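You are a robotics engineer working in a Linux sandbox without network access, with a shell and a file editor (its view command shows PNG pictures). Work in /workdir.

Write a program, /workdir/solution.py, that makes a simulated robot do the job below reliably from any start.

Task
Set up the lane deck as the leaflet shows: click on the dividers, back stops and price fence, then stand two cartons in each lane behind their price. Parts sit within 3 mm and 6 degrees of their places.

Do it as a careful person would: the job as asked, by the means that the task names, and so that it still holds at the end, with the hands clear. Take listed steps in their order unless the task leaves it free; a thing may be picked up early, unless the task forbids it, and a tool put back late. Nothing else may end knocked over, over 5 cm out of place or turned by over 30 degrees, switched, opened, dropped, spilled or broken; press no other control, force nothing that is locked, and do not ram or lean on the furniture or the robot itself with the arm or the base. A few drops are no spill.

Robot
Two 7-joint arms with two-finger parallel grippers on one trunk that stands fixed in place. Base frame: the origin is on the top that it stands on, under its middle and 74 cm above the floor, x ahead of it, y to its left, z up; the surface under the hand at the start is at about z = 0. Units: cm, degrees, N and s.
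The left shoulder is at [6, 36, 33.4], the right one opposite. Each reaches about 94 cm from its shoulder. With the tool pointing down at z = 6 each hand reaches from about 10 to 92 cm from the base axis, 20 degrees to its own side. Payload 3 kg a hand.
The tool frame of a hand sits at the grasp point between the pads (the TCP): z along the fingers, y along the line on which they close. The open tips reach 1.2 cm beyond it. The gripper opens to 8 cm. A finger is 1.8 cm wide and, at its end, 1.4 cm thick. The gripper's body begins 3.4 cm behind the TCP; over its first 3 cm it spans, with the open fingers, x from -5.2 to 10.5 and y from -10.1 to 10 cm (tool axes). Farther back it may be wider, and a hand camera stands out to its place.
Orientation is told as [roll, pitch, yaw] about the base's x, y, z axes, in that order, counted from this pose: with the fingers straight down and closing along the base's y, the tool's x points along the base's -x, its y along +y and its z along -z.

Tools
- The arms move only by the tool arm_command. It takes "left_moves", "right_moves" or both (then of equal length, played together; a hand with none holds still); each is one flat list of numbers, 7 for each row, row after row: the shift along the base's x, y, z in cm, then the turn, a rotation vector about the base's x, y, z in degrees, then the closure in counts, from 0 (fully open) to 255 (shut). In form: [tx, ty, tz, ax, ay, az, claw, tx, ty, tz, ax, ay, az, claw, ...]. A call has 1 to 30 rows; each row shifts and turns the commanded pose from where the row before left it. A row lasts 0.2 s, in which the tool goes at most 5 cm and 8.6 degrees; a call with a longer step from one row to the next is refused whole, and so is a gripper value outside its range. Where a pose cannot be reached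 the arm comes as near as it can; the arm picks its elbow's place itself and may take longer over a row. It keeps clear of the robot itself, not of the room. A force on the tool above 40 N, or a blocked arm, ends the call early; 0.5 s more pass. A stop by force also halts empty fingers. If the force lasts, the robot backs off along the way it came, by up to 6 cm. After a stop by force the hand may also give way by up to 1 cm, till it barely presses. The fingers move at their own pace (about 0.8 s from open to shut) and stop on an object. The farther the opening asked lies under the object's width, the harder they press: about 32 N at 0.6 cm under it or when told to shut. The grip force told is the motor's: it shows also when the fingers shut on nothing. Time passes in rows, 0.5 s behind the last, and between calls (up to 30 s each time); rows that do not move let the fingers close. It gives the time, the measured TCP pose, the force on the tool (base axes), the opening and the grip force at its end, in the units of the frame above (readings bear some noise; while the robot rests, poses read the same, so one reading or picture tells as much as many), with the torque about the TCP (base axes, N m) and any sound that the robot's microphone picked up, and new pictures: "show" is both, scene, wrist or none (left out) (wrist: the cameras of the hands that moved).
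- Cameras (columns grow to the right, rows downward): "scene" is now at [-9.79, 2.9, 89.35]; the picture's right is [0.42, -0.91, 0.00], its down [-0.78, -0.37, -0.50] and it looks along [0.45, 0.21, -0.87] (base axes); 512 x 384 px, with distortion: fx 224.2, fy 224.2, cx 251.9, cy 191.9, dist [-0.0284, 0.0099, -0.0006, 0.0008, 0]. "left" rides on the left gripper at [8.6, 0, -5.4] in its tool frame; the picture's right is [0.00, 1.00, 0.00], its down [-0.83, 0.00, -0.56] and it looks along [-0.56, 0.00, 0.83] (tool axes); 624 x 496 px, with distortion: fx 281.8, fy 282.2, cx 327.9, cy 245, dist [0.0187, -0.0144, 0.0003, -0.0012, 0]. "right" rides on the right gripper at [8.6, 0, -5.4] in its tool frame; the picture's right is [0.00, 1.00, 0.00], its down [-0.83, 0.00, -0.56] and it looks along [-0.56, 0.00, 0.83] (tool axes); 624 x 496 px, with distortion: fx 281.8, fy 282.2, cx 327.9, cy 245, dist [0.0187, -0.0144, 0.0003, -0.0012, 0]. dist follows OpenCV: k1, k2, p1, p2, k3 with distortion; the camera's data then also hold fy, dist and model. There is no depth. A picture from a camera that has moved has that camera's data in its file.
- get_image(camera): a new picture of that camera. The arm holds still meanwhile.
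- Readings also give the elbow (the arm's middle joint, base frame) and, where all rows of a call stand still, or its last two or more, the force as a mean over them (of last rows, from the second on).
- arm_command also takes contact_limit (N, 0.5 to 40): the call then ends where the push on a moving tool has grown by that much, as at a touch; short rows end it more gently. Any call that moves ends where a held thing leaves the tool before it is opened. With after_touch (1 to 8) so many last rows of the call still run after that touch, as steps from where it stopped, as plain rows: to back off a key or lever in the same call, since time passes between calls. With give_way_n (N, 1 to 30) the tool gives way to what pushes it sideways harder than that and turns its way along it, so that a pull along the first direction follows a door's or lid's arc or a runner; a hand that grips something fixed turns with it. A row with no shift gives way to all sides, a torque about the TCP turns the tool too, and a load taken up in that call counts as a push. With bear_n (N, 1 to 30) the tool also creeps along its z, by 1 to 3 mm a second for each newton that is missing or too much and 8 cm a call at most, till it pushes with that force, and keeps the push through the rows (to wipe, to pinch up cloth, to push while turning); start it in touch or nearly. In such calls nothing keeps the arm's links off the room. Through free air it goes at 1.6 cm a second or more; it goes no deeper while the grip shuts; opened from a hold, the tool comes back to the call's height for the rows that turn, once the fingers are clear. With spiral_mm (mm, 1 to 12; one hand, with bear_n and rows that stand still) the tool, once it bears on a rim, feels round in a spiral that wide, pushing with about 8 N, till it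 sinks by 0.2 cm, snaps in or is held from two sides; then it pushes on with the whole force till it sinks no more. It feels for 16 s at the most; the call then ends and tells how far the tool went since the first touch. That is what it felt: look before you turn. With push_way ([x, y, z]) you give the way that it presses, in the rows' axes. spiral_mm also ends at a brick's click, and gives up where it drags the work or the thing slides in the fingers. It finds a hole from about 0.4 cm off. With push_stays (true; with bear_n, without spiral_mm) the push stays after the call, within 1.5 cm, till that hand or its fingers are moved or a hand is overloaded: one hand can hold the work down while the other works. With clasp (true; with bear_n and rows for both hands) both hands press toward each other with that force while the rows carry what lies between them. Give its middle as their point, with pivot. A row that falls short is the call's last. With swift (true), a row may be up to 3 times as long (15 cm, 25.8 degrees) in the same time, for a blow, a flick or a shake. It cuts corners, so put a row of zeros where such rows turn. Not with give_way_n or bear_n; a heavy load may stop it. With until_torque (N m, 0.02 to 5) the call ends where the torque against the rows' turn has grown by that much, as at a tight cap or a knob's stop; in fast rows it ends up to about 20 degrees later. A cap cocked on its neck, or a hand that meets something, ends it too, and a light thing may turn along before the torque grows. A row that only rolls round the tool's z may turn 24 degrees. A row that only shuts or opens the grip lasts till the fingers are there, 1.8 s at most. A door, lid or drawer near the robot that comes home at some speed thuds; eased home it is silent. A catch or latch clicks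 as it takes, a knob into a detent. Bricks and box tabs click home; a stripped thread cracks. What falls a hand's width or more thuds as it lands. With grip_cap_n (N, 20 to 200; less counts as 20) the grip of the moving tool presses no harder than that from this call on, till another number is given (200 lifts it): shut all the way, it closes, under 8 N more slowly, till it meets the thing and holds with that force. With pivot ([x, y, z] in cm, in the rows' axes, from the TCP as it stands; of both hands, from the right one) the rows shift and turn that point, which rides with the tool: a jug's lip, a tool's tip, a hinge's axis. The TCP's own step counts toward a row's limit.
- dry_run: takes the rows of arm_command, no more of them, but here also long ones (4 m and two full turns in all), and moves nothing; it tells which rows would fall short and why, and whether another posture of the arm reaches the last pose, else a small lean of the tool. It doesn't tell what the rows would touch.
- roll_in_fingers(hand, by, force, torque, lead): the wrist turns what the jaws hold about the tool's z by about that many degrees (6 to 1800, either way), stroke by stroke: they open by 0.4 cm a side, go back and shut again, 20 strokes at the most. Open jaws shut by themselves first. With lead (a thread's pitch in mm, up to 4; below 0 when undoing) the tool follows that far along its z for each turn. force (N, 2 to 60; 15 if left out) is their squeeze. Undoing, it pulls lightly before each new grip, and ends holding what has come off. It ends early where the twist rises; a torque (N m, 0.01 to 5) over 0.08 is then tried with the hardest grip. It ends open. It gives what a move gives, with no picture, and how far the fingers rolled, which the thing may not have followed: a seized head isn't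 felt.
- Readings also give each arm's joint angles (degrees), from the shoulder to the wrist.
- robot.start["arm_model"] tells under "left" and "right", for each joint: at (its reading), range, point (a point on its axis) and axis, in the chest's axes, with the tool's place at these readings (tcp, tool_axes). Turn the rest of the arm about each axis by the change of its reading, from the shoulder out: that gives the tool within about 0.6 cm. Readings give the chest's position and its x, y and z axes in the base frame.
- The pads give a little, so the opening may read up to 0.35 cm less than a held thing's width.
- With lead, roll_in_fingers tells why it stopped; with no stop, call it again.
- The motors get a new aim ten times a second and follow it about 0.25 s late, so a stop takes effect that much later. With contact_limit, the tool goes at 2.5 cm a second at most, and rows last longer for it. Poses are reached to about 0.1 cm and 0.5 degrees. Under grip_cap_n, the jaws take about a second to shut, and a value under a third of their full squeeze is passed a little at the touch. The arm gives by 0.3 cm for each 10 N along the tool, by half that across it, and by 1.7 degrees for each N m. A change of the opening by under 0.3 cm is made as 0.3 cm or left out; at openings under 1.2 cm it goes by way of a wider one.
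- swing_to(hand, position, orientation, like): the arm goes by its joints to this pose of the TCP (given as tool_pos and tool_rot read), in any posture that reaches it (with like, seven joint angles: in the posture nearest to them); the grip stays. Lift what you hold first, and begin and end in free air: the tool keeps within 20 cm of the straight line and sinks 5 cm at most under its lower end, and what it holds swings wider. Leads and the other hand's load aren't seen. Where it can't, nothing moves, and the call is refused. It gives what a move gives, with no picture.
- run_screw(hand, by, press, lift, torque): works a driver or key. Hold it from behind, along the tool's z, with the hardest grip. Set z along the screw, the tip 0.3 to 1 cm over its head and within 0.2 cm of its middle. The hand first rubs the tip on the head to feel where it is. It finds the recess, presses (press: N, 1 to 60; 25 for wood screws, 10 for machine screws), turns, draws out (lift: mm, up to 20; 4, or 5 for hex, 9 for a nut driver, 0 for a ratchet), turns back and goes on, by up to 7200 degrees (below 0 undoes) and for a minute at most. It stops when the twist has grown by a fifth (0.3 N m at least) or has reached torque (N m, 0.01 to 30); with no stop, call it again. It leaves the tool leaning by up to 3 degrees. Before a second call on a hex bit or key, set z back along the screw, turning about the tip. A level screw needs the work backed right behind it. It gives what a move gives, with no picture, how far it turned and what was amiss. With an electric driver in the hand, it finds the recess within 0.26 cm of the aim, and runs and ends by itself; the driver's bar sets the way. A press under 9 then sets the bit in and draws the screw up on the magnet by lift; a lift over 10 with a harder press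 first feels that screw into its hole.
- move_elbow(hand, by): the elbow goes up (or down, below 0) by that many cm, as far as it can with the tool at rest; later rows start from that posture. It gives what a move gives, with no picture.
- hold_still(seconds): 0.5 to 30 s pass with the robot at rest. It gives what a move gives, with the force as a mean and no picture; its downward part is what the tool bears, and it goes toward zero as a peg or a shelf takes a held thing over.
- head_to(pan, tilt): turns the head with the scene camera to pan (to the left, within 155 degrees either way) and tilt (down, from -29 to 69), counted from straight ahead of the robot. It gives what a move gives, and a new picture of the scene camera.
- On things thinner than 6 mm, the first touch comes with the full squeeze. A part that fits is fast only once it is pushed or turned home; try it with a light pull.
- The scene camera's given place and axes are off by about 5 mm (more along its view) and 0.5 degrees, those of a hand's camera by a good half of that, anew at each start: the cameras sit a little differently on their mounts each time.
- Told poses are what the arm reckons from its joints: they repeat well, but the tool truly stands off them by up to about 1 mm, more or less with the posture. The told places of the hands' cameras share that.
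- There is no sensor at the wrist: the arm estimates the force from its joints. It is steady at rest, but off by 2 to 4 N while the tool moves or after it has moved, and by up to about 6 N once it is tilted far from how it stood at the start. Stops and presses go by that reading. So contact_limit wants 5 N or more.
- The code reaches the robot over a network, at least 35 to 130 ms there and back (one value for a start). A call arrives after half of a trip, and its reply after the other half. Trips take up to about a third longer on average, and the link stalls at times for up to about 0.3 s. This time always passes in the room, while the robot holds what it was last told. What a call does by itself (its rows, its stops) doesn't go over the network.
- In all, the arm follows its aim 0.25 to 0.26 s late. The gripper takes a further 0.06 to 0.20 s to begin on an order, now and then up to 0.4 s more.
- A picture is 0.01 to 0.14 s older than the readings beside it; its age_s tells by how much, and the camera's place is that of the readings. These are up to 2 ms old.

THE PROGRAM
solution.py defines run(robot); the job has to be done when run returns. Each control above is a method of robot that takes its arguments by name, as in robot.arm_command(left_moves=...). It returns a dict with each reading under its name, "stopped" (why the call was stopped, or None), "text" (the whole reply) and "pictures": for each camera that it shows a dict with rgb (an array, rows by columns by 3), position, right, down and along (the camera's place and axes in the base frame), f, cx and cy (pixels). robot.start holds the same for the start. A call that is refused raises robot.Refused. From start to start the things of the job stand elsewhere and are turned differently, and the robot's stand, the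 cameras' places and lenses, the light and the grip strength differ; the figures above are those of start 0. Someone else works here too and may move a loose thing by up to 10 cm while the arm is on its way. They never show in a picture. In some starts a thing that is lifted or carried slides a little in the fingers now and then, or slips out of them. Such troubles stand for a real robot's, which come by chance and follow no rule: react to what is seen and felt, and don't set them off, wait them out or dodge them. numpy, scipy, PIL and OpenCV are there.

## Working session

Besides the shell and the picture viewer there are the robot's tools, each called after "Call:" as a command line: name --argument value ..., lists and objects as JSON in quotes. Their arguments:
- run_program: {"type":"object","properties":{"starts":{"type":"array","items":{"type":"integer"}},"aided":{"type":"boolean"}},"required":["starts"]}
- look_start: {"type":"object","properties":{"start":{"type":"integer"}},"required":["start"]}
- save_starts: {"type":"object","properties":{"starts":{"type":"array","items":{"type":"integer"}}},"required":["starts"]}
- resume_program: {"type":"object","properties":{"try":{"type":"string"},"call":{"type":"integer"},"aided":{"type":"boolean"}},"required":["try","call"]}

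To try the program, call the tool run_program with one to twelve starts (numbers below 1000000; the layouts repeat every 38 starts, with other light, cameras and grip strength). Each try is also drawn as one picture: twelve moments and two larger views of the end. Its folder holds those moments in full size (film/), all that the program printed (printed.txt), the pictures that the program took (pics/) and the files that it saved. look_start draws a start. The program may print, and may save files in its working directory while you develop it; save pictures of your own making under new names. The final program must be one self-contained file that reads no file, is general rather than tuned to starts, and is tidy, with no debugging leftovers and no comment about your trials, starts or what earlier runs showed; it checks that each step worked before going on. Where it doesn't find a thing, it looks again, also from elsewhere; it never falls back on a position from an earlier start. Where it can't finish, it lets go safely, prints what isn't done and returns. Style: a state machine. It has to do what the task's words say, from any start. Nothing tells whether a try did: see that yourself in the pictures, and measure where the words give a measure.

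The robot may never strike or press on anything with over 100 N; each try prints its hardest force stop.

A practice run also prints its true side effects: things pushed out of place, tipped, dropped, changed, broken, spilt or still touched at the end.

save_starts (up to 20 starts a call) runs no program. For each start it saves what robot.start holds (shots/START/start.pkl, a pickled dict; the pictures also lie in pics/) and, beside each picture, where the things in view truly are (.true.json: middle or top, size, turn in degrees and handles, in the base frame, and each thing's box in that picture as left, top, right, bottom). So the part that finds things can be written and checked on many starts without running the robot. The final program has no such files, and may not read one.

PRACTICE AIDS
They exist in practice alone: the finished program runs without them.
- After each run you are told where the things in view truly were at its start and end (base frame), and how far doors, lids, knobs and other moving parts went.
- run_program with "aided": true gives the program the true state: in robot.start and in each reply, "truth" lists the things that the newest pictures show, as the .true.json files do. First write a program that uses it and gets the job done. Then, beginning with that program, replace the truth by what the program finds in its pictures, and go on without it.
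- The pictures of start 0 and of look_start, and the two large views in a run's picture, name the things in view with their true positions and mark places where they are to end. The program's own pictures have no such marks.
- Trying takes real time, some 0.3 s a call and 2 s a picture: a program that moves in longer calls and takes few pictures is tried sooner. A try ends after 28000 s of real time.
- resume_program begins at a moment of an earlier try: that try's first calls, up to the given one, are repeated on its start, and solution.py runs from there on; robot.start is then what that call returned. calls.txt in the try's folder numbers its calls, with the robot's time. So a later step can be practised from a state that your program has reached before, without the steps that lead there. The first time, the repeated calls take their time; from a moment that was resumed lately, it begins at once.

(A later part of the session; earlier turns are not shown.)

```bash
cd /workdir && ls && wc -l src/*.py dev/*.py && cat build.sh && cat src/a_geometry.py src/b_deck.py
```

```text
__pycache__
build.sh
dev
pics
runs
shots
solution.py
src
start0
tmp
   90 src/a_geometry.py
  172 src/b_deck.py
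   78 src/c_shapes.py
  330 src/c_sight.py
  231 src/d_arm.py
  177 src/e_plan.py
  323 src/f_job.py
   13 dev/common.py
   30 dev/data.py
   55 dev/hooks.py
   24 dev/kin0.py
   32 dev/util.py
 1555 total
cd /workdir; cat src/a_geometry.py src/b_deck.py src/c_shapes.py src/c_sight.py src/d_arm.py src/e_plan.py src/f_job.py > solution.py
if [ "$1" != final ]; then cat dev/hooks.py >> solution.py; fi
python3 -m py_compile solution.py && wc -l solution.py
"""Sets up the lane deck: dividers, back stops and price fence, then the rear and the front cartons.

Lengths are in cm, angles in degrees and poses are 4 x 4 matrices. The deck's frame has its origin on
the table under the middle of the studs, x from the fence to the back stops and y to the left.
"""
import itertools
import math

import cv2
import numpy as np
from scipy.optimize import least_squares
from scipy.spatial import ConvexHull
from scipy.spatial.transform import Rotation


# ---------------------------------------------------------------------------------------- geometry

def pose(position=(0, 0, 0), rotation=np.eye(3)):
    result = np.eye(4)
    result[:3, :3], result[:3, 3] = rotation, position
    return result


def shift(x=0.0, y=0.0, z=0.0):
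    return pose((x, y, z))


def spin(x=0.0, y=0.0, z=0.0):
    """The turn by a rotation vector."""
    return pose(rotation=Rotation.from_rotvec((x, y, z), degrees=True).as_matrix())


def nudge(step):
    """The pose given by a shift and a rotation vector."""
    return shift(*step[:3]) @ spin(*step[3:])


def step_between(first, second):
    """The shift and the rotation vector from one pose to another, in their parent's axes."""
    turn = Rotation.from_matrix(second[:3, :3] @ first[:3, :3].T).as_rotvec(degrees=True)
    return np.r_[second[:3, 3] - first[:3, 3], turn]


def apart(first, second):
    """The distance and the angle between two poses."""
    step = step_between(first, second)
    return np.linalg.norm(step[:3]), np.linalg.norm(step[3:])


def inverse(frame):
    return np.linalg.inv(frame)


def moved(frame, points):
    return np.asarray(points, float) @ frame[:3, :3].T + frame[:3, 3]


def unit(vectors):
    return vectors / np.maximum(np.linalg.norm(vectors, axis=-1, keepdims=True), 1e-9)


def wrap(angle, middle=0.0):
    return (angle - middle + 180) % 360 - 180 + middle


def box(x0, x1, y0, y1, z0, z1):
    """A box, as the matrix that maps the cube from -1 to 1 onto it."""
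    low, high = np.array([x0, y0, z0], float), np.array([x1, y1, z1], float)
    return pose((low + high) / 2, np.diag(np.abs(high - low) / 2))


CUBE = np.array(list(itertools.product((-1.0, 1.0), repeat=3)))


def clearance(bodies, obstacles, far=3.0):
    """For each body, a row of boxes, its least gap to the obstacles (boxes), by separating axes."""
    bodies = np.asarray(bodies)
    obstacles = np.broadcast_to(obstacles, (len(bodies),) + np.shape(obstacles)[-3:])
    reach = [np.abs(boxes[..., :3, :3]).sum(-1) for boxes in (bodies, obstacles)]
    offset = np.abs(bodies[:, :, None, :3, 3] - obstacles[:, None, :, :3, 3])
    body, i, j = np.nonzero((offset - reach[0][:, :, None] - reach[1][:, None]).max(-1) < far)
    first, second = bodies[body, i, :3], obstacles[body, j, :3]
    a, b = (unit(boxes[..., :3].transpose(0, 2, 1)) for boxes in (first, second))
    axes = np.concatenate([a, b, unit(np.cross(a[:, :, None], b[:, None]).reshape(-1, 9, 3))], axis=1)
    gaps = np.abs(axes @ (first - second)[..., 3:])[..., 0]
    gaps -= np.abs(axes @ first[..., :3]).sum(-1) + np.abs(axes @ second[..., :3]).sum(-1)
    gaps[np.linalg.norm(axes, axis=-1) < 0.5] = -np.inf
    least = np.full(len(bodies), far)
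    np.minimum.at(least, body, gaps.max(axis=1))
    return least


# ---------------------------------------------------------------------------------------- the deck

LANES = (('rose soap', 2.8, 8.5), ('air freshener', 3.2, 7.8), ('flush block', 3.6, 7.0), ('moth ball', 3.0, 7.4))
LANE_WIDTH, LANE_FRONT, LANE_PLAY = 7.7, -6.8, 0.8
LANE_Y = [LANE_WIDTH * (1.5 - lane) for lane in range(len(LANES))]
DIVIDER_Y = [LANE_WIDTH * (2 - line_number) for line_number in range(len(LANES) + 1)]
STOP_X = [LANE_FRONT + 2 * depth + LANE_PLAY + 1.3 for _, depth, _ in LANES]
FENCE_X = -7.6
DECK_TOP, STUD_HEIGHT = 1.4, 0.72
DECK_BOX = box(-9.3, 7.4, -17.8, 17.8, 0, DECK_TOP)
STUDS = np.array([(FENCE_X, y, DECK_TOP) for y in (13, -13)]
                 + [(x, y, DECK_TOP) for y in DIVIDER_Y for x in (-5, 5)]
                 + [(x, y + side, DECK_TOP) for x, y in zip(STOP_X, LANE_Y) for side in (1.2, -1.2)])
STUD_OUTLINE = np.array([(radius * math.cos(angle), radius * math.sin(angle), height)
                         for radius, height in ((0.3, 0), (0.3, 0.42), (0.13, STUD_HEIGHT))
                         for angle in np.arange(16) * math.pi / 8])
STUD_MIDDLE = np.array([0, 0, 0.3])


# ---------------------------------------------------------------------------------------- pictures

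class View:
    """A picture freed of distortion, with the pose of its camera."""

    def __init__(self, picture, mount=np.eye(4), hand=()):
        self.focal = np.array([picture['f'], picture.get('fy', picture['f'])])
        self.centre = np.array([picture['cx'], picture['cy']])
        lens = np.array([[self.focal[0], 0, self.centre[0]], [0, self.focal[1], self.centre[1]], [0, 0, 1]])
        self.size = picture['rgb'].shape[1::-1]
        maps = cv2.initUndistortRectifyMap(lens, np.array(picture.get('dist', [0.0] * 5), float), None, lens,
                                           self.size, cv2.CV_32FC1)
        self.rgb = cv2.remap(np.float32(picture['rgb']), *maps, cv2.INTER_CUBIC, borderMode=cv2.BORDER_REPLICATE).clip(0)
        axes = Rotation.from_matrix(np.array([picture['right'], picture['down'], picture['along']]).T)
        self.told = pose(picture['position'], axes.as_matrix())
        self.frame = self.told @ mount
        self.free = np.zeros(self.size[::-1], np.float32)
        self.free[5:-5, 5:-5] = 1
        for part in hand:
            self.fill(self.free, moved(part, CUBE), 0)
        self.free = cv2.erode(self.free, np.ones((5, 5)))

    @property
    def eye(self):
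        return self.frame[:3, 3]

    def project(self, points, frame=None):
        frame = self.frame if frame is None else frame
        local = (points - frame[:3, 3]) @ frame[:3, :3]
        return local[..., :2] / np.maximum(local[..., 2:], 0.2) * self.focal + self.centre

    def rays(self, pixels):
        flat = (pixels - self.centre) / self.focal
        return np.concatenate([flat, np.ones_like(flat[..., :1])], -1) @ self.frame[:3, :3].T

    def on_level(self, pixels, height):
        rays = self.rays(pixels)
        return self.eye + rays * (height - self.eye[2]) / np.minimum(rays[..., 2:], -1e-3)

    def fill(self, image, points, value):
        """Paints the outline of a convex body."""
        corners = np.clip(self.project(points), -20000, 20000)
        cv2.fillConvexPoly(image, cv2.convexHull(np.int32(np.round(corners * 16))), value, shift=4)


def sample(image, pixels):
    """The image at these pixels, interpolated, and zero outside it."""
    flat = np.float32(pixels).reshape(-1, 2)
    padded = np.resize(flat, (len(flat) // 256 + 1, 256, 2)) if len(flat) else np.zeros((1, 1, 2), np.float32)
    values = cv2.remap(image, padded, None, cv2.INTER_LINEAR)
    return values.reshape(-1, *image.shape[2:])[:len(flat)].reshape(pixels.shape[:-1] + image.shape[2:])


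def grid(xs, ys, zs):
    return np.stack(np.meshgrid(xs, ys, zs, indexing='ij'), -1)


def blur(image, sigma):
    return cv2.GaussianBlur(image, (0, 0), sigma)


def blueness(view):
    return np.log((view.rgb[..., 2] + 12) / (view.rgb[..., 0] + 12))


def find_deck(view):
    """The deck's rough pose: a blue plate with the table all round it."""
    cell = 0.5
    points = grid(np.arange(-10, 85, cell), np.arange(-70, 95, cell), [DECK_TOP])[:, :, 0]
    pixels = view.project(points)
    blue = sample(blueness(view), pixels) * sample(view.free, pixels)
    patch = grid(*[np.arange(-24, 24.1, cell)] * 2, [0])[:, :, 0]
    best, found = 0.6, None
    for yaw in range(-30, 31, 2):
        outside = (np.abs(moved(spin(z=-yaw), patch)) - np.diag(DECK_BOX)[:3]).max(-1, where=[True, True, False], initial=-9)
        plate, table = outside < 0, (outside > 0) & (outside < 3)
        match = cv2.matchTemplate(blue, np.float32(plate), cv2.TM_CCOEFF_NORMED, mask=np.float32(plate | table))
        match[~np.isfinite(match) | (match > 1)] = 0
        at = np.unravel_index(match.argmax(), match.shape)
        if match[at] > best:
            middle = points[at[0] + len(patch) // 2, at[1] + len(patch) // 2]
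            best, found = match[at], shift(*middle[:2]) @ spin(z=yaw) @ shift(*-DECK_BOX[:2, 3])
    return found


def align_deck(view, deck):
    """The deck's pose near a rough one at which its studs fall on the pale spots, or None."""
    cell = 0.1
    pixels = view.project(moved(deck, grid(np.arange(-16, 16, cell), np.arange(-24, 24, cell), [DECK_TOP + 0.3])[:, :, 0]))
    blue = sample(blueness(view), pixels)
    spots = np.clip(blur(blue, 7) - blur(blue, 2), -0.05, 0.1) * sample(view.free, pixels)
    moves = grid(np.arange(-35, 36), np.arange(-35, 36), [0]).reshape(-1, 3)[:, :2]
    best, found = 0.025, None
    for yaw in np.arange(-7, 7.1, 0.5):
        cells = np.int32(np.round((moved(spin(z=yaw), STUDS)[:, :2] + (16, 24)) / cell))[None] + moves[:, None]
        match = spots[cells[..., 0], cells[..., 1]].mean(1)
        if match.max() > best:
            best, found = match.max(), deck @ shift(*moves[match.argmax()] * cell) @ spin(z=yaw)
    return found


def find_studs(view, deck, studs, reach):
    """Those of the studs that show within so many cm of where they are expected, and their pixels."""
    pale = view.rgb[..., 0] - view.rgb[..., 2]
    found, pixels = [], []
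    for stud in studs:
        middle = moved(deck, stud + STUD_MIDDLE)
        expected, outline = view.project(middle), view.project(moved(deck, stud + STUD_OUTLINE))
        half = int(np.abs(outline - expected).max()) + 4
        search = int(reach * view.focal[0] / np.linalg.norm(middle - view.eye)) + 2
        corner = np.int32(np.round(expected)) - half
        (left, top), (right, bottom) = corner - search, corner + 2 * half + search + 1
        if min(left, top) < 0 or right > view.size[0] or bottom > view.size[1] or not view.free[top:bottom, left:right].all():
            continue
        fine = np.zeros((8 * half + 4,) * 2, np.float32)
        cv2.fillConvexPoly(fine, cv2.convexHull(np.int32(np.round(((outline - corner) * 4 + 1.5) * 16))), 1, shift=4)
        template = blur(cv2.resize(fine, None, fx=0.25, fy=0.25, interpolation=cv2.INTER_AREA), 1)
        match = cv2.matchTemplate(pale[top:bottom, left:right], template, cv2.TM_CCOEFF_NORMED)
        row, column = np.unravel_index(match.argmax(), match.shape)
        if match.max() > 0.7 and 0 < min(row, column) and max(row, column) < 2 * search:
            peak = [(a - c) / (a - 2 * b + c) / 2 for a, b, c in (match[row, column - 1:column + 2], match[row - 1:row + 2, column])]
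            found.append(stud + STUD_MIDDLE)
            pixels.append(expected + (column - search, row - search) + peak)
    return np.reshape(found, (-1, 3)), np.reshape(pixels, (-1, 2))


def calibrate(views, deck):
    """From each hand's views of the studs: the deck's pose, and how each camera sits off its told pose."""
    sightings = []
    for hand, own_views in enumerate(views):
        for view in own_views:
            near = align_deck(view, deck)
            studs, pixels = find_studs(view, near, STUDS, 0.3) if near is not None else ((), ())
            if len(studs) >= 8:
                sightings.append((hand, view, studs, pixels))
    if any(sum(seen[0] == hand for seen in sightings) < 3 for hand in range(len(views))):
        return None

    def unpack(values):
        steps = values[3:].reshape(-1, 6)
        return deck @ shift(*values[:2]) @ spin(z=values[2]), steps[:len(views)], steps[len(views):]

    def errors(values):
        placed, mounts, slack = unpack(values)
        misses = [view.project(moved(placed, studs), view.told @ nudge(mounts[hand] + own)) - pixels
                  for (hand, view, studs, pixels), own in zip(sightings, slack)]
        return np.concatenate([part.ravel() for part in (*misses, slack * np.repeat([8, 5], 3), mounts * 0.6)])

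    fit = least_squares(errors, np.zeros(3 + 6 * (len(views) + len(sightings))), loss='soft_l1', f_scale=0.4)
    placed, mounts, _ = unpack(fit.x)
    return (placed, [nudge(mount) for mount in mounts]) if np.median(np.abs(fit.fun)) < 0.5 else None
```

```bash
cd /workdir && cat src/c_shapes.py src/c_sight.py
```

```text
# ---------------------------------------------------------------------------------------- the parts

def prism(outline, half_width):
    """The corners of a body with this outline in x and z."""
    return np.array([(x, y, z) for x, z in outline for y in (-half_width, half_width)], float)


def block(x0, x1, half_width, top):
    return prism([(x0, 0), (x1, 0), (x1, top), (x0, top)], half_width)


class Shape:
    """A body made of convex pieces, with points spread over its faces and along its edges."""

    def __init__(self, *pieces):
        self.pieces, self.corners = pieces, np.concatenate(pieces)
        self.boxes = np.array([box(*np.c_[piece.min(0), piece.max(0)].ravel()) for piece in pieces])
        self.middle = (self.corners.min(0) + self.corners.max(0)) / 2
        self.radius = np.linalg.norm(self.corners - self.middle, axis=1).max()
        self.planes = [np.unique(ConvexHull(piece).equations.round(6), axis=0) for piece in pieces]
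        edges, faces = [], []
        for piece, planes in zip(pieces, self.planes):
            on_plane = np.abs(planes[:, :3] @ piece.T + planes[:, 3:]) < 1e-4
            for a, b in itertools.combinations(range(len(planes)), 2):
                ends = piece[on_plane[a] & on_plane[b]]
                if len(ends) == 2 and planes[a, :3] @ planes[b, :3] < 0.8:
                    count = min(math.ceil(np.linalg.norm(ends[1] - ends[0]) / 0.3), 50)
                    edges += [(point, unit(ends[1] - ends[0]), planes[a, :3], planes[b, :3])
                              for point in np.linspace(*ends, 2 * count + 1)[1::2]]
            for plane, corners in zip(planes, on_plane):
                faces += [(point, plane[:3]) for point in self.spread(piece[corners], plane[:3])]
        edges, faces = np.array(edges), np.array(faces)
        covered = [self.depth(edges[:, 0] + 0.02 * (edges[:, 2 + side] - edges[:, 3 - side] * lean)) > 0
                   for side in (0, 1) for lean in (-1, 1)]
        self.edges = edges[~(covered[0] | covered[1] | covered[3])]
        self.faces = faces[self.depth(faces[:, 0] + 0.02 * faces[:, 1]) < 0]

    @staticmethod
    def spread(corners, normal, pitch=0.55):
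        across = unit(np.cross(normal, np.eye(3)[np.abs(normal).argmin()]))
        axes = np.array([across, np.cross(normal, across)])
        flat = (corners - corners[0]) @ axes.T
        steps = [np.linspace(low, high, 2 * max(1, round((high - low) / pitch)) + 1)[1::2]
                 for low, high in zip(flat.min(0), flat.max(0))]
        points = grid(*steps, [0]).reshape(-1, 3)[:, :2]
        sides = ConvexHull(flat).equations
        return corners[0] + points[(points @ sides[:, :2].T + sides[:, 2]).max(1) < 0] @ axes

    def depth(self, points):
        """How far inside the body the points lie; below zero outside it."""
        return np.max([-(points @ planes[:, :3].T + planes[:, 3]).max(-1) for planes in self.planes], axis=0)

    def hit(self, frame, eye, rays):
        """At what multiple of each ray from the eye the body in this pose is met (inf: never)."""
        eye, rays = (eye - frame[:3, 3]) @ frame[:3, :3], rays @ frame[:3, :3]
        nearest = np.full(rays.shape[:-1], np.inf)
        for planes in self.planes:
            slope = rays @ planes[:, :3].T + 1e-12
            cross = -(planes[:, :3] @ eye + planes[:, 3]) / slope
            enter, leave = np.where(slope < 0, cross, 0).max(-1), np.where(slope > 0, cross, np.inf).min(-1)
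            nearest = np.where(enter < leave, np.minimum(nearest, enter), nearest)
        return nearest


def rounded_blade(half_length, top, radius):
    arc = [(half_length - radius + radius * math.cos(angle), top - radius + radius * math.sin(angle))
           for angle in np.radians([0, 30, 60, 90])]
    return [(side * x, z) for x, z in [(half_length, FOOT), *arc] for side in (1, -1)]


FOOT, CARTON_WIDTH = 0.85, 5.5
DIVIDER_SHAPE = Shape(block(-6.2, 6.2, 0.8, FOOT), prism(rounded_blade(6.0, 4.0, 0.8), 0.15))
STOP_SHAPE = Shape(block(-1.3, -0.9, 2.1, 5.6), block(-0.9, 1.3, 2.1, FOOT),
                   prism([(-0.9, FOOT), (1.1, FOOT), (-0.9, 3.5)], 0.175))
FENCE_SHAPE = Shape(block(-0.8, -0.5, 16.3, 3.4), block(-0.5, 0.8, 16.3, FOOT))
CARTON_SHAPES = [Shape(block(-depth / 2, depth / 2, CARTON_WIDTH / 2, height)) for _, depth, height in LANES]


# ---------------------------------------------------------------------------------------- seeing the parts

RED, PURPLE, TEAL, ORANGE, PALE, DARK, YELLOW, GROUND = range(8)
TABLE_TINT = np.array([1.05, 1.0, 0.9])
ON_TABLE = np.array([1.0, 1.0, 0.002, 0.02, 0.02, 10.0])
ANYHOW = np.array([1.0, 1.0, 1.0, 15.0, 15.0, 15.0])


def ramp(values, none, full):
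    return np.clip((values - none) / (full - none), 0, 1)


def table_colour(views, deck):
    """The colour that the table has for one camera, taken round the deck."""
    points = moved(deck, grid(np.r_[-16:-10, 9:18], np.arange(-20, 20), [0]).reshape(-1, 3))
    return np.median(np.concatenate([sample(view.rgb, pixels)[sample(view.free, pixels) > 0.9]
                                     for view in views for pixels in [view.project(points)]]), axis=0)


def classify(view, table):
    """Gives the view its maps of the colour classes and of lightness and tint."""
    balanced = np.float32(view.rgb / table * TABLE_TINT)
    hue, strength, value = cv2.split(cv2.cvtColor(blur(balanced, 0.8), cv2.COLOR_RGB2HSV))

    def near(middle, width):
        return ramp(np.abs(wrap(hue - middle)), width + 4, width - 2)

    bare = near(38, 22) * ramp(strength, 0.045, 0.085) * ramp(strength, 0.3, 0.22) * ramp(value, 0.3, 0.4)
    light = np.median(value[bare > 0.9]) / TABLE_TINT.max() if (bare > 0.9).sum() > 5000 else 1.0
    value = value / light
    vivid = ramp(strength * (value + 0.25), 0.12, 0.22)
    dark = ramp(value, 0.58, 0.4) * (1 - vivid)
    deck = near(211, 11) * ramp(strength, 0.06, 0.14)
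    view.classes = np.float32(cv2.merge([
        near(-4, 15) * vivid, near(272, 24) * vivid, near(182, 16) * vivid,
        near(23, 10) * vivid * ramp(strength, 0.22, 0.35), ramp(strength, 0.09, 0.045) * (1 - dark), dark,
        near(57, 10) * ramp(strength, 0.3, 0.6) * vivid, np.maximum(bare, deck) * (1 - dark)]))
    red, green, blue = cv2.split(blur(balanced / np.float32(light), 0.6))
    view.tones = cv2.merge([(red + green + blue) / 3, 1.2 * (red - blue), 1.2 * (green - (red + blue) / 2)])


class Kind:
    """What parts of one sort look like and how they may lie."""

    def __init__(self, name, shape, colour, tips, reversible, count):
        self.name, self.shape, self.colour, self.reversible, self.count = name, shape, colour, reversible, count
        self.rests = [self.resting(spin(*tip)) for tip in [(0, 0, 0), *tips]]
        self.paint = np.full(len(shape.faces), colour)
        self.own = np.float32(np.arange(8) == colour)
        if colour < PALE:
            self.own[PALE] = 0.6
        if colour == YELLOW:
            self.own[:PALE] = 0.6
            _, y, z = shape.faces[:, 0].T
            for lane, middle in enumerate(LANE_Y):
                self.paint[(shape.faces[:, 1, 0] < -0.9) & (np.abs(y - middle) < 3.3) & (np.abs(z - 1.7) < 1.2)] = lane

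    def resting(self, tip):
        """The pose, with this turn, in which the part lies on the level 0 with its middle over the origin."""
        return shift(*-moved(tip, self.shape.middle)[:2], -moved(tip, self.shape.corners)[:, 2].min()) @ tip

    def twins(self, frame):
        """The poses that look and serve the same as this one."""
        return [frame, frame @ spin(z=180)] if self.reversible else [frame]


DIVIDER = Kind('divider', DIVIDER_SHAPE, PALE, [(102, 0, 0)], True, 5)
STOP = Kind('back stop', STOP_SHAPE, DARK, [(0, -90, 0), (90, 0, 0), (-90, 0, 0), (0, 115, 0)], False, 4)
FENCE = Kind('price fence', FENCE_SHAPE, YELLOW, [(0, -90, 0), (0, 117, 0)], False, 1)
CARTONS = [Kind(f'{name} carton', shape, lane, [(0, 90, 0), (90, 0, 0)], True, 2)
           for lane, ((name, _, _), shape) in enumerate(zip(LANES, CARTON_SHAPES))]
KINDS = [*CARTONS, STOP, FENCE, DIVIDER]
LEAFLET = Kind('leaflet', Shape(prism([(0, 0), (19.3, 0), (9.65, 26.5)], 21)), PALE, [], False, 1)
LEAFLET.shape.boxes = np.array([spin(y=20) @ box(-0.6, 9, -21.6, 21.6, -3, 28.8), box(9, 20, -21.6, 21.6, 0, 27)])
ARM_FOOT = Kind("arm's foot", Shape(block(-16, 8.3, 9, 14)), PALE, [], False, 2)
HEAD_POLE = Kind("head's pole", Shape(block(-6, 6, 6, 2), block(-3.5, 3.5, 3.5, 85)), DARK, [], False, 1)


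class Thing:
    """One part, with its pose and, once it has been put there, its place."""

    def __init__(self, kind, frame):
        self.kind, self.frame, self.place = kind, frame, None

    @property
    def middle(self):
        return moved(self.frame, self.kind.shape.middle)

    @property
    def boxes(self):
        return self.frame @ self.kind.shape.boxes

    def is_at(self, frame, distance, angle):
        return any(np.less(apart(twin, frame), (distance, angle)).all() for twin in self.kind.twins(self.frame))

    def overlaps(self, others, share=0.04):
        """Whether more than this share of the thing would lie inside one of the others."""
        inner = moved(self.frame, self.kind.shape.faces[:, 0] - 0.12 * self.kind.shape.faces[:, 1])
        return any((other.kind.shape.depth(moved(inverse(other.frame), inner)) > 0).mean() > share for other in others
                   if np.linalg.norm(self.middle - other.middle) < self.kind.shape.radius + other.kind.shape.radius)


def in_sight(view, points, things):
    """Which of the points the view shows, hidden by neither the hand nor the things."""
    seen = sample(view.free, view.project(points)) > 0.9
    rays = points - view.eye
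    for thing in things:
        offset = thing.middle - view.eye
        near = seen & (np.linalg.norm(np.cross(unit(rays), offset), axis=1) < thing.kind.shape.radius)
        if near.any():
            seen[near] = thing.kind.shape.hit(thing.frame, view.eye, rays[near]) > 0.998
    return seen


def visible_edges(thing, view, others):
    """Points on the thing's edges that the view shows, the normals there in the picture, and which are outline."""
    edges = thing.kind.shape.edges @ thing.frame[:3, :3].T
    edges[:, 0] += thing.frame[:3, 3]
    facing = ((view.eye - edges[:, :1]) * edges[:, 2:]).sum(-1) > 0
    keep = facing.any(1)
    keep[keep] = in_sight(view, edges[keep, 0], [thing, *others])
    points, along, first, second = edges[keep].transpose(1, 0, 2)
    pixels = view.project(points)
    normals = unit(view.project(points + 0.05 * along) - pixels)[:, ::-1] * (1, -1)
    normals *= np.where(((view.project(points + 0.05 * (first + second)) - pixels) * normals).sum(1) < 0, -1, 1)[:, None]
    outline = np.isinf(thing.kind.shape.hit(thing.frame, view.eye, view.rays(pixels + 1.2 * normals)))
    return points, normals, outline & ~facing[keep].all(1)


def match_edges(thing, view, others, reach, fine):
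    """Looks across each edge for the change of colour class or, if fine, of colour."""
    points, normals, outline = visible_edges(thing, view, others)
    if not fine:
        points, normals = points[outline], normals[outline]
    pixels = view.project(points)
    span = max(2.0, reach * view.focal[0] / np.linalg.norm(thing.middle - view.eye))
    offsets = np.arange(-math.ceil(span) - 2, math.ceil(span) + 2.1, 0.5)
    across = pixels[:, None] + offsets[:, None] * normals[:, None]
    if fine:
        sideways = 1.2 * normals[:, None, ::-1] * (1, -1)
        tones = sum(sample(view.tones, across + side * sideways) for side in (-1, 0, 1)) / 3
        change = np.linalg.norm(tones[:, 2:] - tones[:, :-2], axis=-1) / 0.05
    else:
        own = sample(view.classes, across) @ thing.kind.own
        change = (own[:, :-2] - own[:, 2:]) / 0.2
    change *= sample(view.free, across[:, 1:-1]) > 0.9
    before, peak, after = change[:, :-2], change[:, 1:-1], change[:, 2:]
    offsets = offsets[2:-2]
    liked = np.sqrt(np.maximum(peak, 0)) * ((peak > before) & (peak >= after)) * np.exp(-(offsets / span) ** 2)
    at = np.arange(len(points)), liked.argmax(1)
    exact = offsets[at[1]] + 0.25 * (after - before)[at] / np.maximum((2 * peak - before - after)[at], 1e-6)
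    weights = ramp(peak[at], 0.3, 1.5) * (liked[at] > 0)
    return points, normals, np.clip(exact, -span - 1, span + 1), weights, span


def refine(thing, views, others, spread=ON_TABLE, basis=None, stages=((0.6, 0), (0.4, 0), (0.25, 0), (0.15, 1), (0.1, 1), (0.1, 1))):
    """The thing moved so that its edges fall on those in the views; spread is its freedom in the basis' axes."""
    basis = shift(*thing.middle) if basis is None else basis
    start, step = inverse(basis) @ thing.frame, np.zeros(6)
    fitted = Thing(thing.kind, thing.frame)
    for reach, fine in stages:
        slopes, misses, weights, scales = [], [], [], []
        for view in views:
            points, normals, offsets, weight, span = match_edges(fitted, view, others, reach, fine)
            local = moved(inverse(basis), points)
            slopes.append(np.transpose([((view.project(moved(basis @ nudge(small), local)) - view.project(points))
                                         * normals).sum(1) * 100 for small in np.eye(6) / 100]))
            misses.append(offsets)
            weights.append(weight)
            scales.append(np.full(len(weight), 0.6 if fine else span / 3))
        slopes, misses, weights, scales = map(np.concatenate, (slopes, misses, weights, scales))
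        change = np.zeros(6)
        for loosened in (3, 2, 1, 1):
            trust = weights / (1 + ((misses - slopes @ change) / scales / loosened) ** 2) / (3 * scales) ** 2
            change = np.linalg.solve(slopes.T * trust @ slopes + np.diag(spread ** -2), slopes.T * trust @ misses - step / spread ** 2)
        step += change
        fitted.frame = basis @ nudge(step) @ start
    return fitted


def agreement(thing, views, others):
    """How well the views bear the thing out (1 at best), and how much of it they show (1: a whole view)."""
    kind, total, shown = thing.kind, 0.0, 0.0
    alike = [other for other in others if other.kind.colour == kind.colour]
    points, normals = moved(thing.frame, kind.shape.faces[:, 0]), kind.shape.faces[:, 1] @ thing.frame[:3, :3].T
    for view in views:
        area = (unit(view.eye - points) * normals).sum(1)
        seen = area > 0
        seen[seen] = in_sight(view, points[seen], [thing, *others])
        if seen.sum() < 10:
            continue
        classes = sample(view.classes, view.project(points[seen]))
        colour = classes[np.arange(len(classes)), kind.paint[seen]] + classes[:, PALE] * (0.6 if kind.colour != PALE and kind.colour != DARK else 0)
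        inside = np.average(np.minimum(colour, 1) - classes[:, GROUND], weights=area[seen])
        rim, outward, outline = visible_edges(thing, view, others)
        outline[outline] = in_sight(view, view.eye + 2 * (rim[outline] - view.eye), alike)
        pixels, outward = view.project(rim[outline]), 1.8 * outward[outline]
        drop = (sample(view.classes, pixels - outward) - sample(view.classes, pixels + outward)) @ kind.own
        share = area[seen].sum() / area[area > 0].sum()
        total += share * (inside + (ramp(drop, 0.1, 0.5).mean() if len(drop) else 0)) / 2
        shown += share
    return total / max(shown, 1e-6), shown


def best_views(thing, views, count=5):
    """The nearest views that have the thing in them."""
    corners = moved(thing.frame, thing.kind.shape.corners)
    worth = [sample(view.free, view.project(corners)).mean() ** 2 / np.linalg.norm(view.eye - thing.middle) for view in views]
    return [views[at] for at in np.argsort(worth)[::-1][:count] if worth[at] > 0]


class Volume:
    """For each cell over a piece of the table, what colour the views give it."""

    CELL = np.array([0.35, 0.35, 0.7])

    def __init__(self, views, deck, low, high, known):
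        self.frame = deck @ shift(*low, self.CELL[2] / 2)
        counts = np.ceil(np.r_[np.subtract(high, low), 10] / self.CELL).astype(int)
        cells = moved(self.frame, grid(*map(np.arange, counts)) * self.CELL)
        self.classes, seen = np.zeros((*counts, 8), np.float32), np.zeros(counts, np.float32)
        for view in views:
            free = view.free.copy()
            for thing in known:
                for piece in thing.kind.shape.pieces:
                    view.fill(free, moved(thing.frame, piece), 0)
            pixels = view.project(cells)
            self.classes += sample(view.classes * free[..., None], pixels)
            seen += sample(free, pixels)
        self.classes /= (seen + 0.5)[..., None]

    def guesses(self, kind, levels, count, known):
        """The poses in which the kind best fills cells of its colour and leaves those round it free."""
        own = self.classes @ kind.own
        fill = own - 2 * self.classes[..., GROUND]
        core = self.classes[..., kind.colour] - 2 * self.classes[..., GROUND]
        cells = np.argwhere(cv2.dilate(core[..., :8].max(-1), np.ones((7, 7))) > 0.2)
        pad = math.ceil((kind.shape.radius + 1) / self.CELL[0]) + 1
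        fill, own = (np.pad(field, ((pad, pad), (pad, pad), (0, 8))) for field in (fill, np.maximum(fill, 0)))
        strides = np.array(fill.strides) // fill.itemsize
        starts = (cells + pad) @ strides[:2]
        faces = kind.shape.faces[np.linspace(0, len(kind.shape.faces) - 1, 70).astype(int)]
        found = []
        for rest, level in itertools.product(kind.rests, levels if len(cells) else ()):
            for yaw in np.arange(0, 360 if not kind.reversible or abs(rest[2, 1]) > 0.5 else 180, min(10, 28 / kind.shape.radius)):
                frame = shift(z=level) @ spin(z=yaw) @ rest
                inner, outer = (np.round((moved(frame, faces[:, 0] + depth * faces[:, 1]) - (0, 0, self.CELL[2] / 2)) / self.CELL)
                                .astype(int) for depth in (-0.12, 0.9))
                inner[:, 2] = inner[:, 2].clip(0)
                score = (fill.ravel()[starts[:, None] + inner @ strides].mean(1)
                         - 0.8 * own.ravel()[starts[:, None] + outer[outer[:, 2] >= 0] @ strides].mean(1))
                for _ in range(kind.count + 1):
                    at = score.argmax()
                    found.append((score[at], self.frame @ shift(*cells[at] * self.CELL[:2], -self.CELL[2] / 2) @ frame))
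                    score[np.abs(cells - cells[at]).max(1) < 6] = -9
        kept = []
        for score, frame in sorted(found, key=lambda guess: -guess[0]):
            if score < 0.05 or len(kept) == count:
                break
            guess = Thing(kind, frame)
            if not any(guess.is_at(other.frame, 1.5, 25) for other in kept) and not guess.overlaps(known, 0.2):
                kept.append(guess)
        return kept


def search(kind, volume, views, known, wanted, levels=(0,)):
    """Up to so many things of the kind, beyond the known ones, that the views bear out."""
    guesses = []
    for guess in volume.guesses(kind, levels, 5 * wanted + 7, known):
        near = best_views(guess, views)
        guess = refine(guess, near, known, stages=((0.6, 0), (0.4, 0), (0.25, 0)))
        guesses.append((agreement(guess, near, known)[0], guess))
    found = []
    for score, guess in sorted(guesses, key=lambda pair: -pair[0]):
        if len(found) < wanted and score > 0.45 and not guess.overlaps(known + found):
            found.append(guess)
    return found


def find_leaflet(views, deck):
    """The pose of the middle of the leaflet's front foot: a pale strip with bare table before and beside it."""
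    cell = 0.5
    points = grid(np.arange(10, 42, cell), np.arange(-46, 46, cell), [0])[:, :, 0]
    ground = [sample(view.classes[..., GROUND] * view.free, view.project(moved(deck, points))) for view in views]
    covered = 1 - np.sort(ground, axis=0)[-2]
    patch = grid(np.arange(-9, 9.1, cell), np.arange(-26, 26.1, cell), [0])[:, :, 0]
    best, found = 0.5, None
    for yaw in range(-20, 21):
        x, y, _ = moved(spin(z=-yaw), patch).transpose(2, 0, 1)
        strip, around = (x > 0) & (np.abs(y) < 21), (np.abs(x) < 2.5) & (np.abs(y) < 23.5)
        weights = (strip & around) / (strip & around).sum() - (~strip & around) / (~strip & around).sum()
        match = cv2.matchTemplate(covered, np.float32(weights), cv2.TM_CCORR)
        at = np.unravel_index(match.argmax(), match.shape)
        if match[at] > best:
            best, found = match[at], deck @ shift(*points[at[0] + len(x) // 2, at[1] + x.shape[1] // 2]) @ spin(z=yaw)
    return found


def find_clutter(views, deck, things):
    """Boxes over what stands to the right of the parts: the room through which no view shows the table."""
    xs, ys = np.arange(-28, 40, 4), np.arange(-46, -70, -1)
    points = moved(deck, grid(np.arange(-30, 38), ys, [7])[:, :, 0])
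    ground, seen = np.zeros((2,) + points.shape[:2], bool)
    for view in views:
        shown = in_sight(view, points.reshape(-1, 3), things).reshape(seen.shape)
        ground |= shown & (sample(view.classes[..., GROUND], view.project(points)) > 0.6)
        seen |= shown
    filled = cv2.erode(np.uint8(seen & ~ground), np.ones((2, 2))).reshape(len(xs), 4, -1).any(1)
    filled[:, -1] = True
    return [deck @ box(x - 2, x + 2, -130, ys[row.argmax()] + 1, 0, 20) for x, row in zip(xs, filled)]


def deck_offset(view, deck, things):
    """The small shift that brings the deck to where this view shows its free studs."""
    clear = np.all([in_sight(view, moved(deck, STUDS + corner), things) for corner in CUBE * (0.6, 0.6, 0.3) + (0, 0, 0.4)], axis=0)
    studs, pixels = find_studs(view, deck, STUDS[clear], 0.3)
    if len(studs) < 3:
        return np.eye(4)
    points = moved(deck, studs)
    pivot = shift(*points.mean(0))

    def offset(step):
        return pivot @ nudge(step) @ inverse(pivot)

    def errors(step):
        return np.r_[(view.project(moved(offset(step), points)) - pixels).ravel(), step * (4, 4, 4, 8, 8, 6)]

    return offset(least_squares(errors, np.zeros(6), loss='soft_l1', f_scale=0.5).x)
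```

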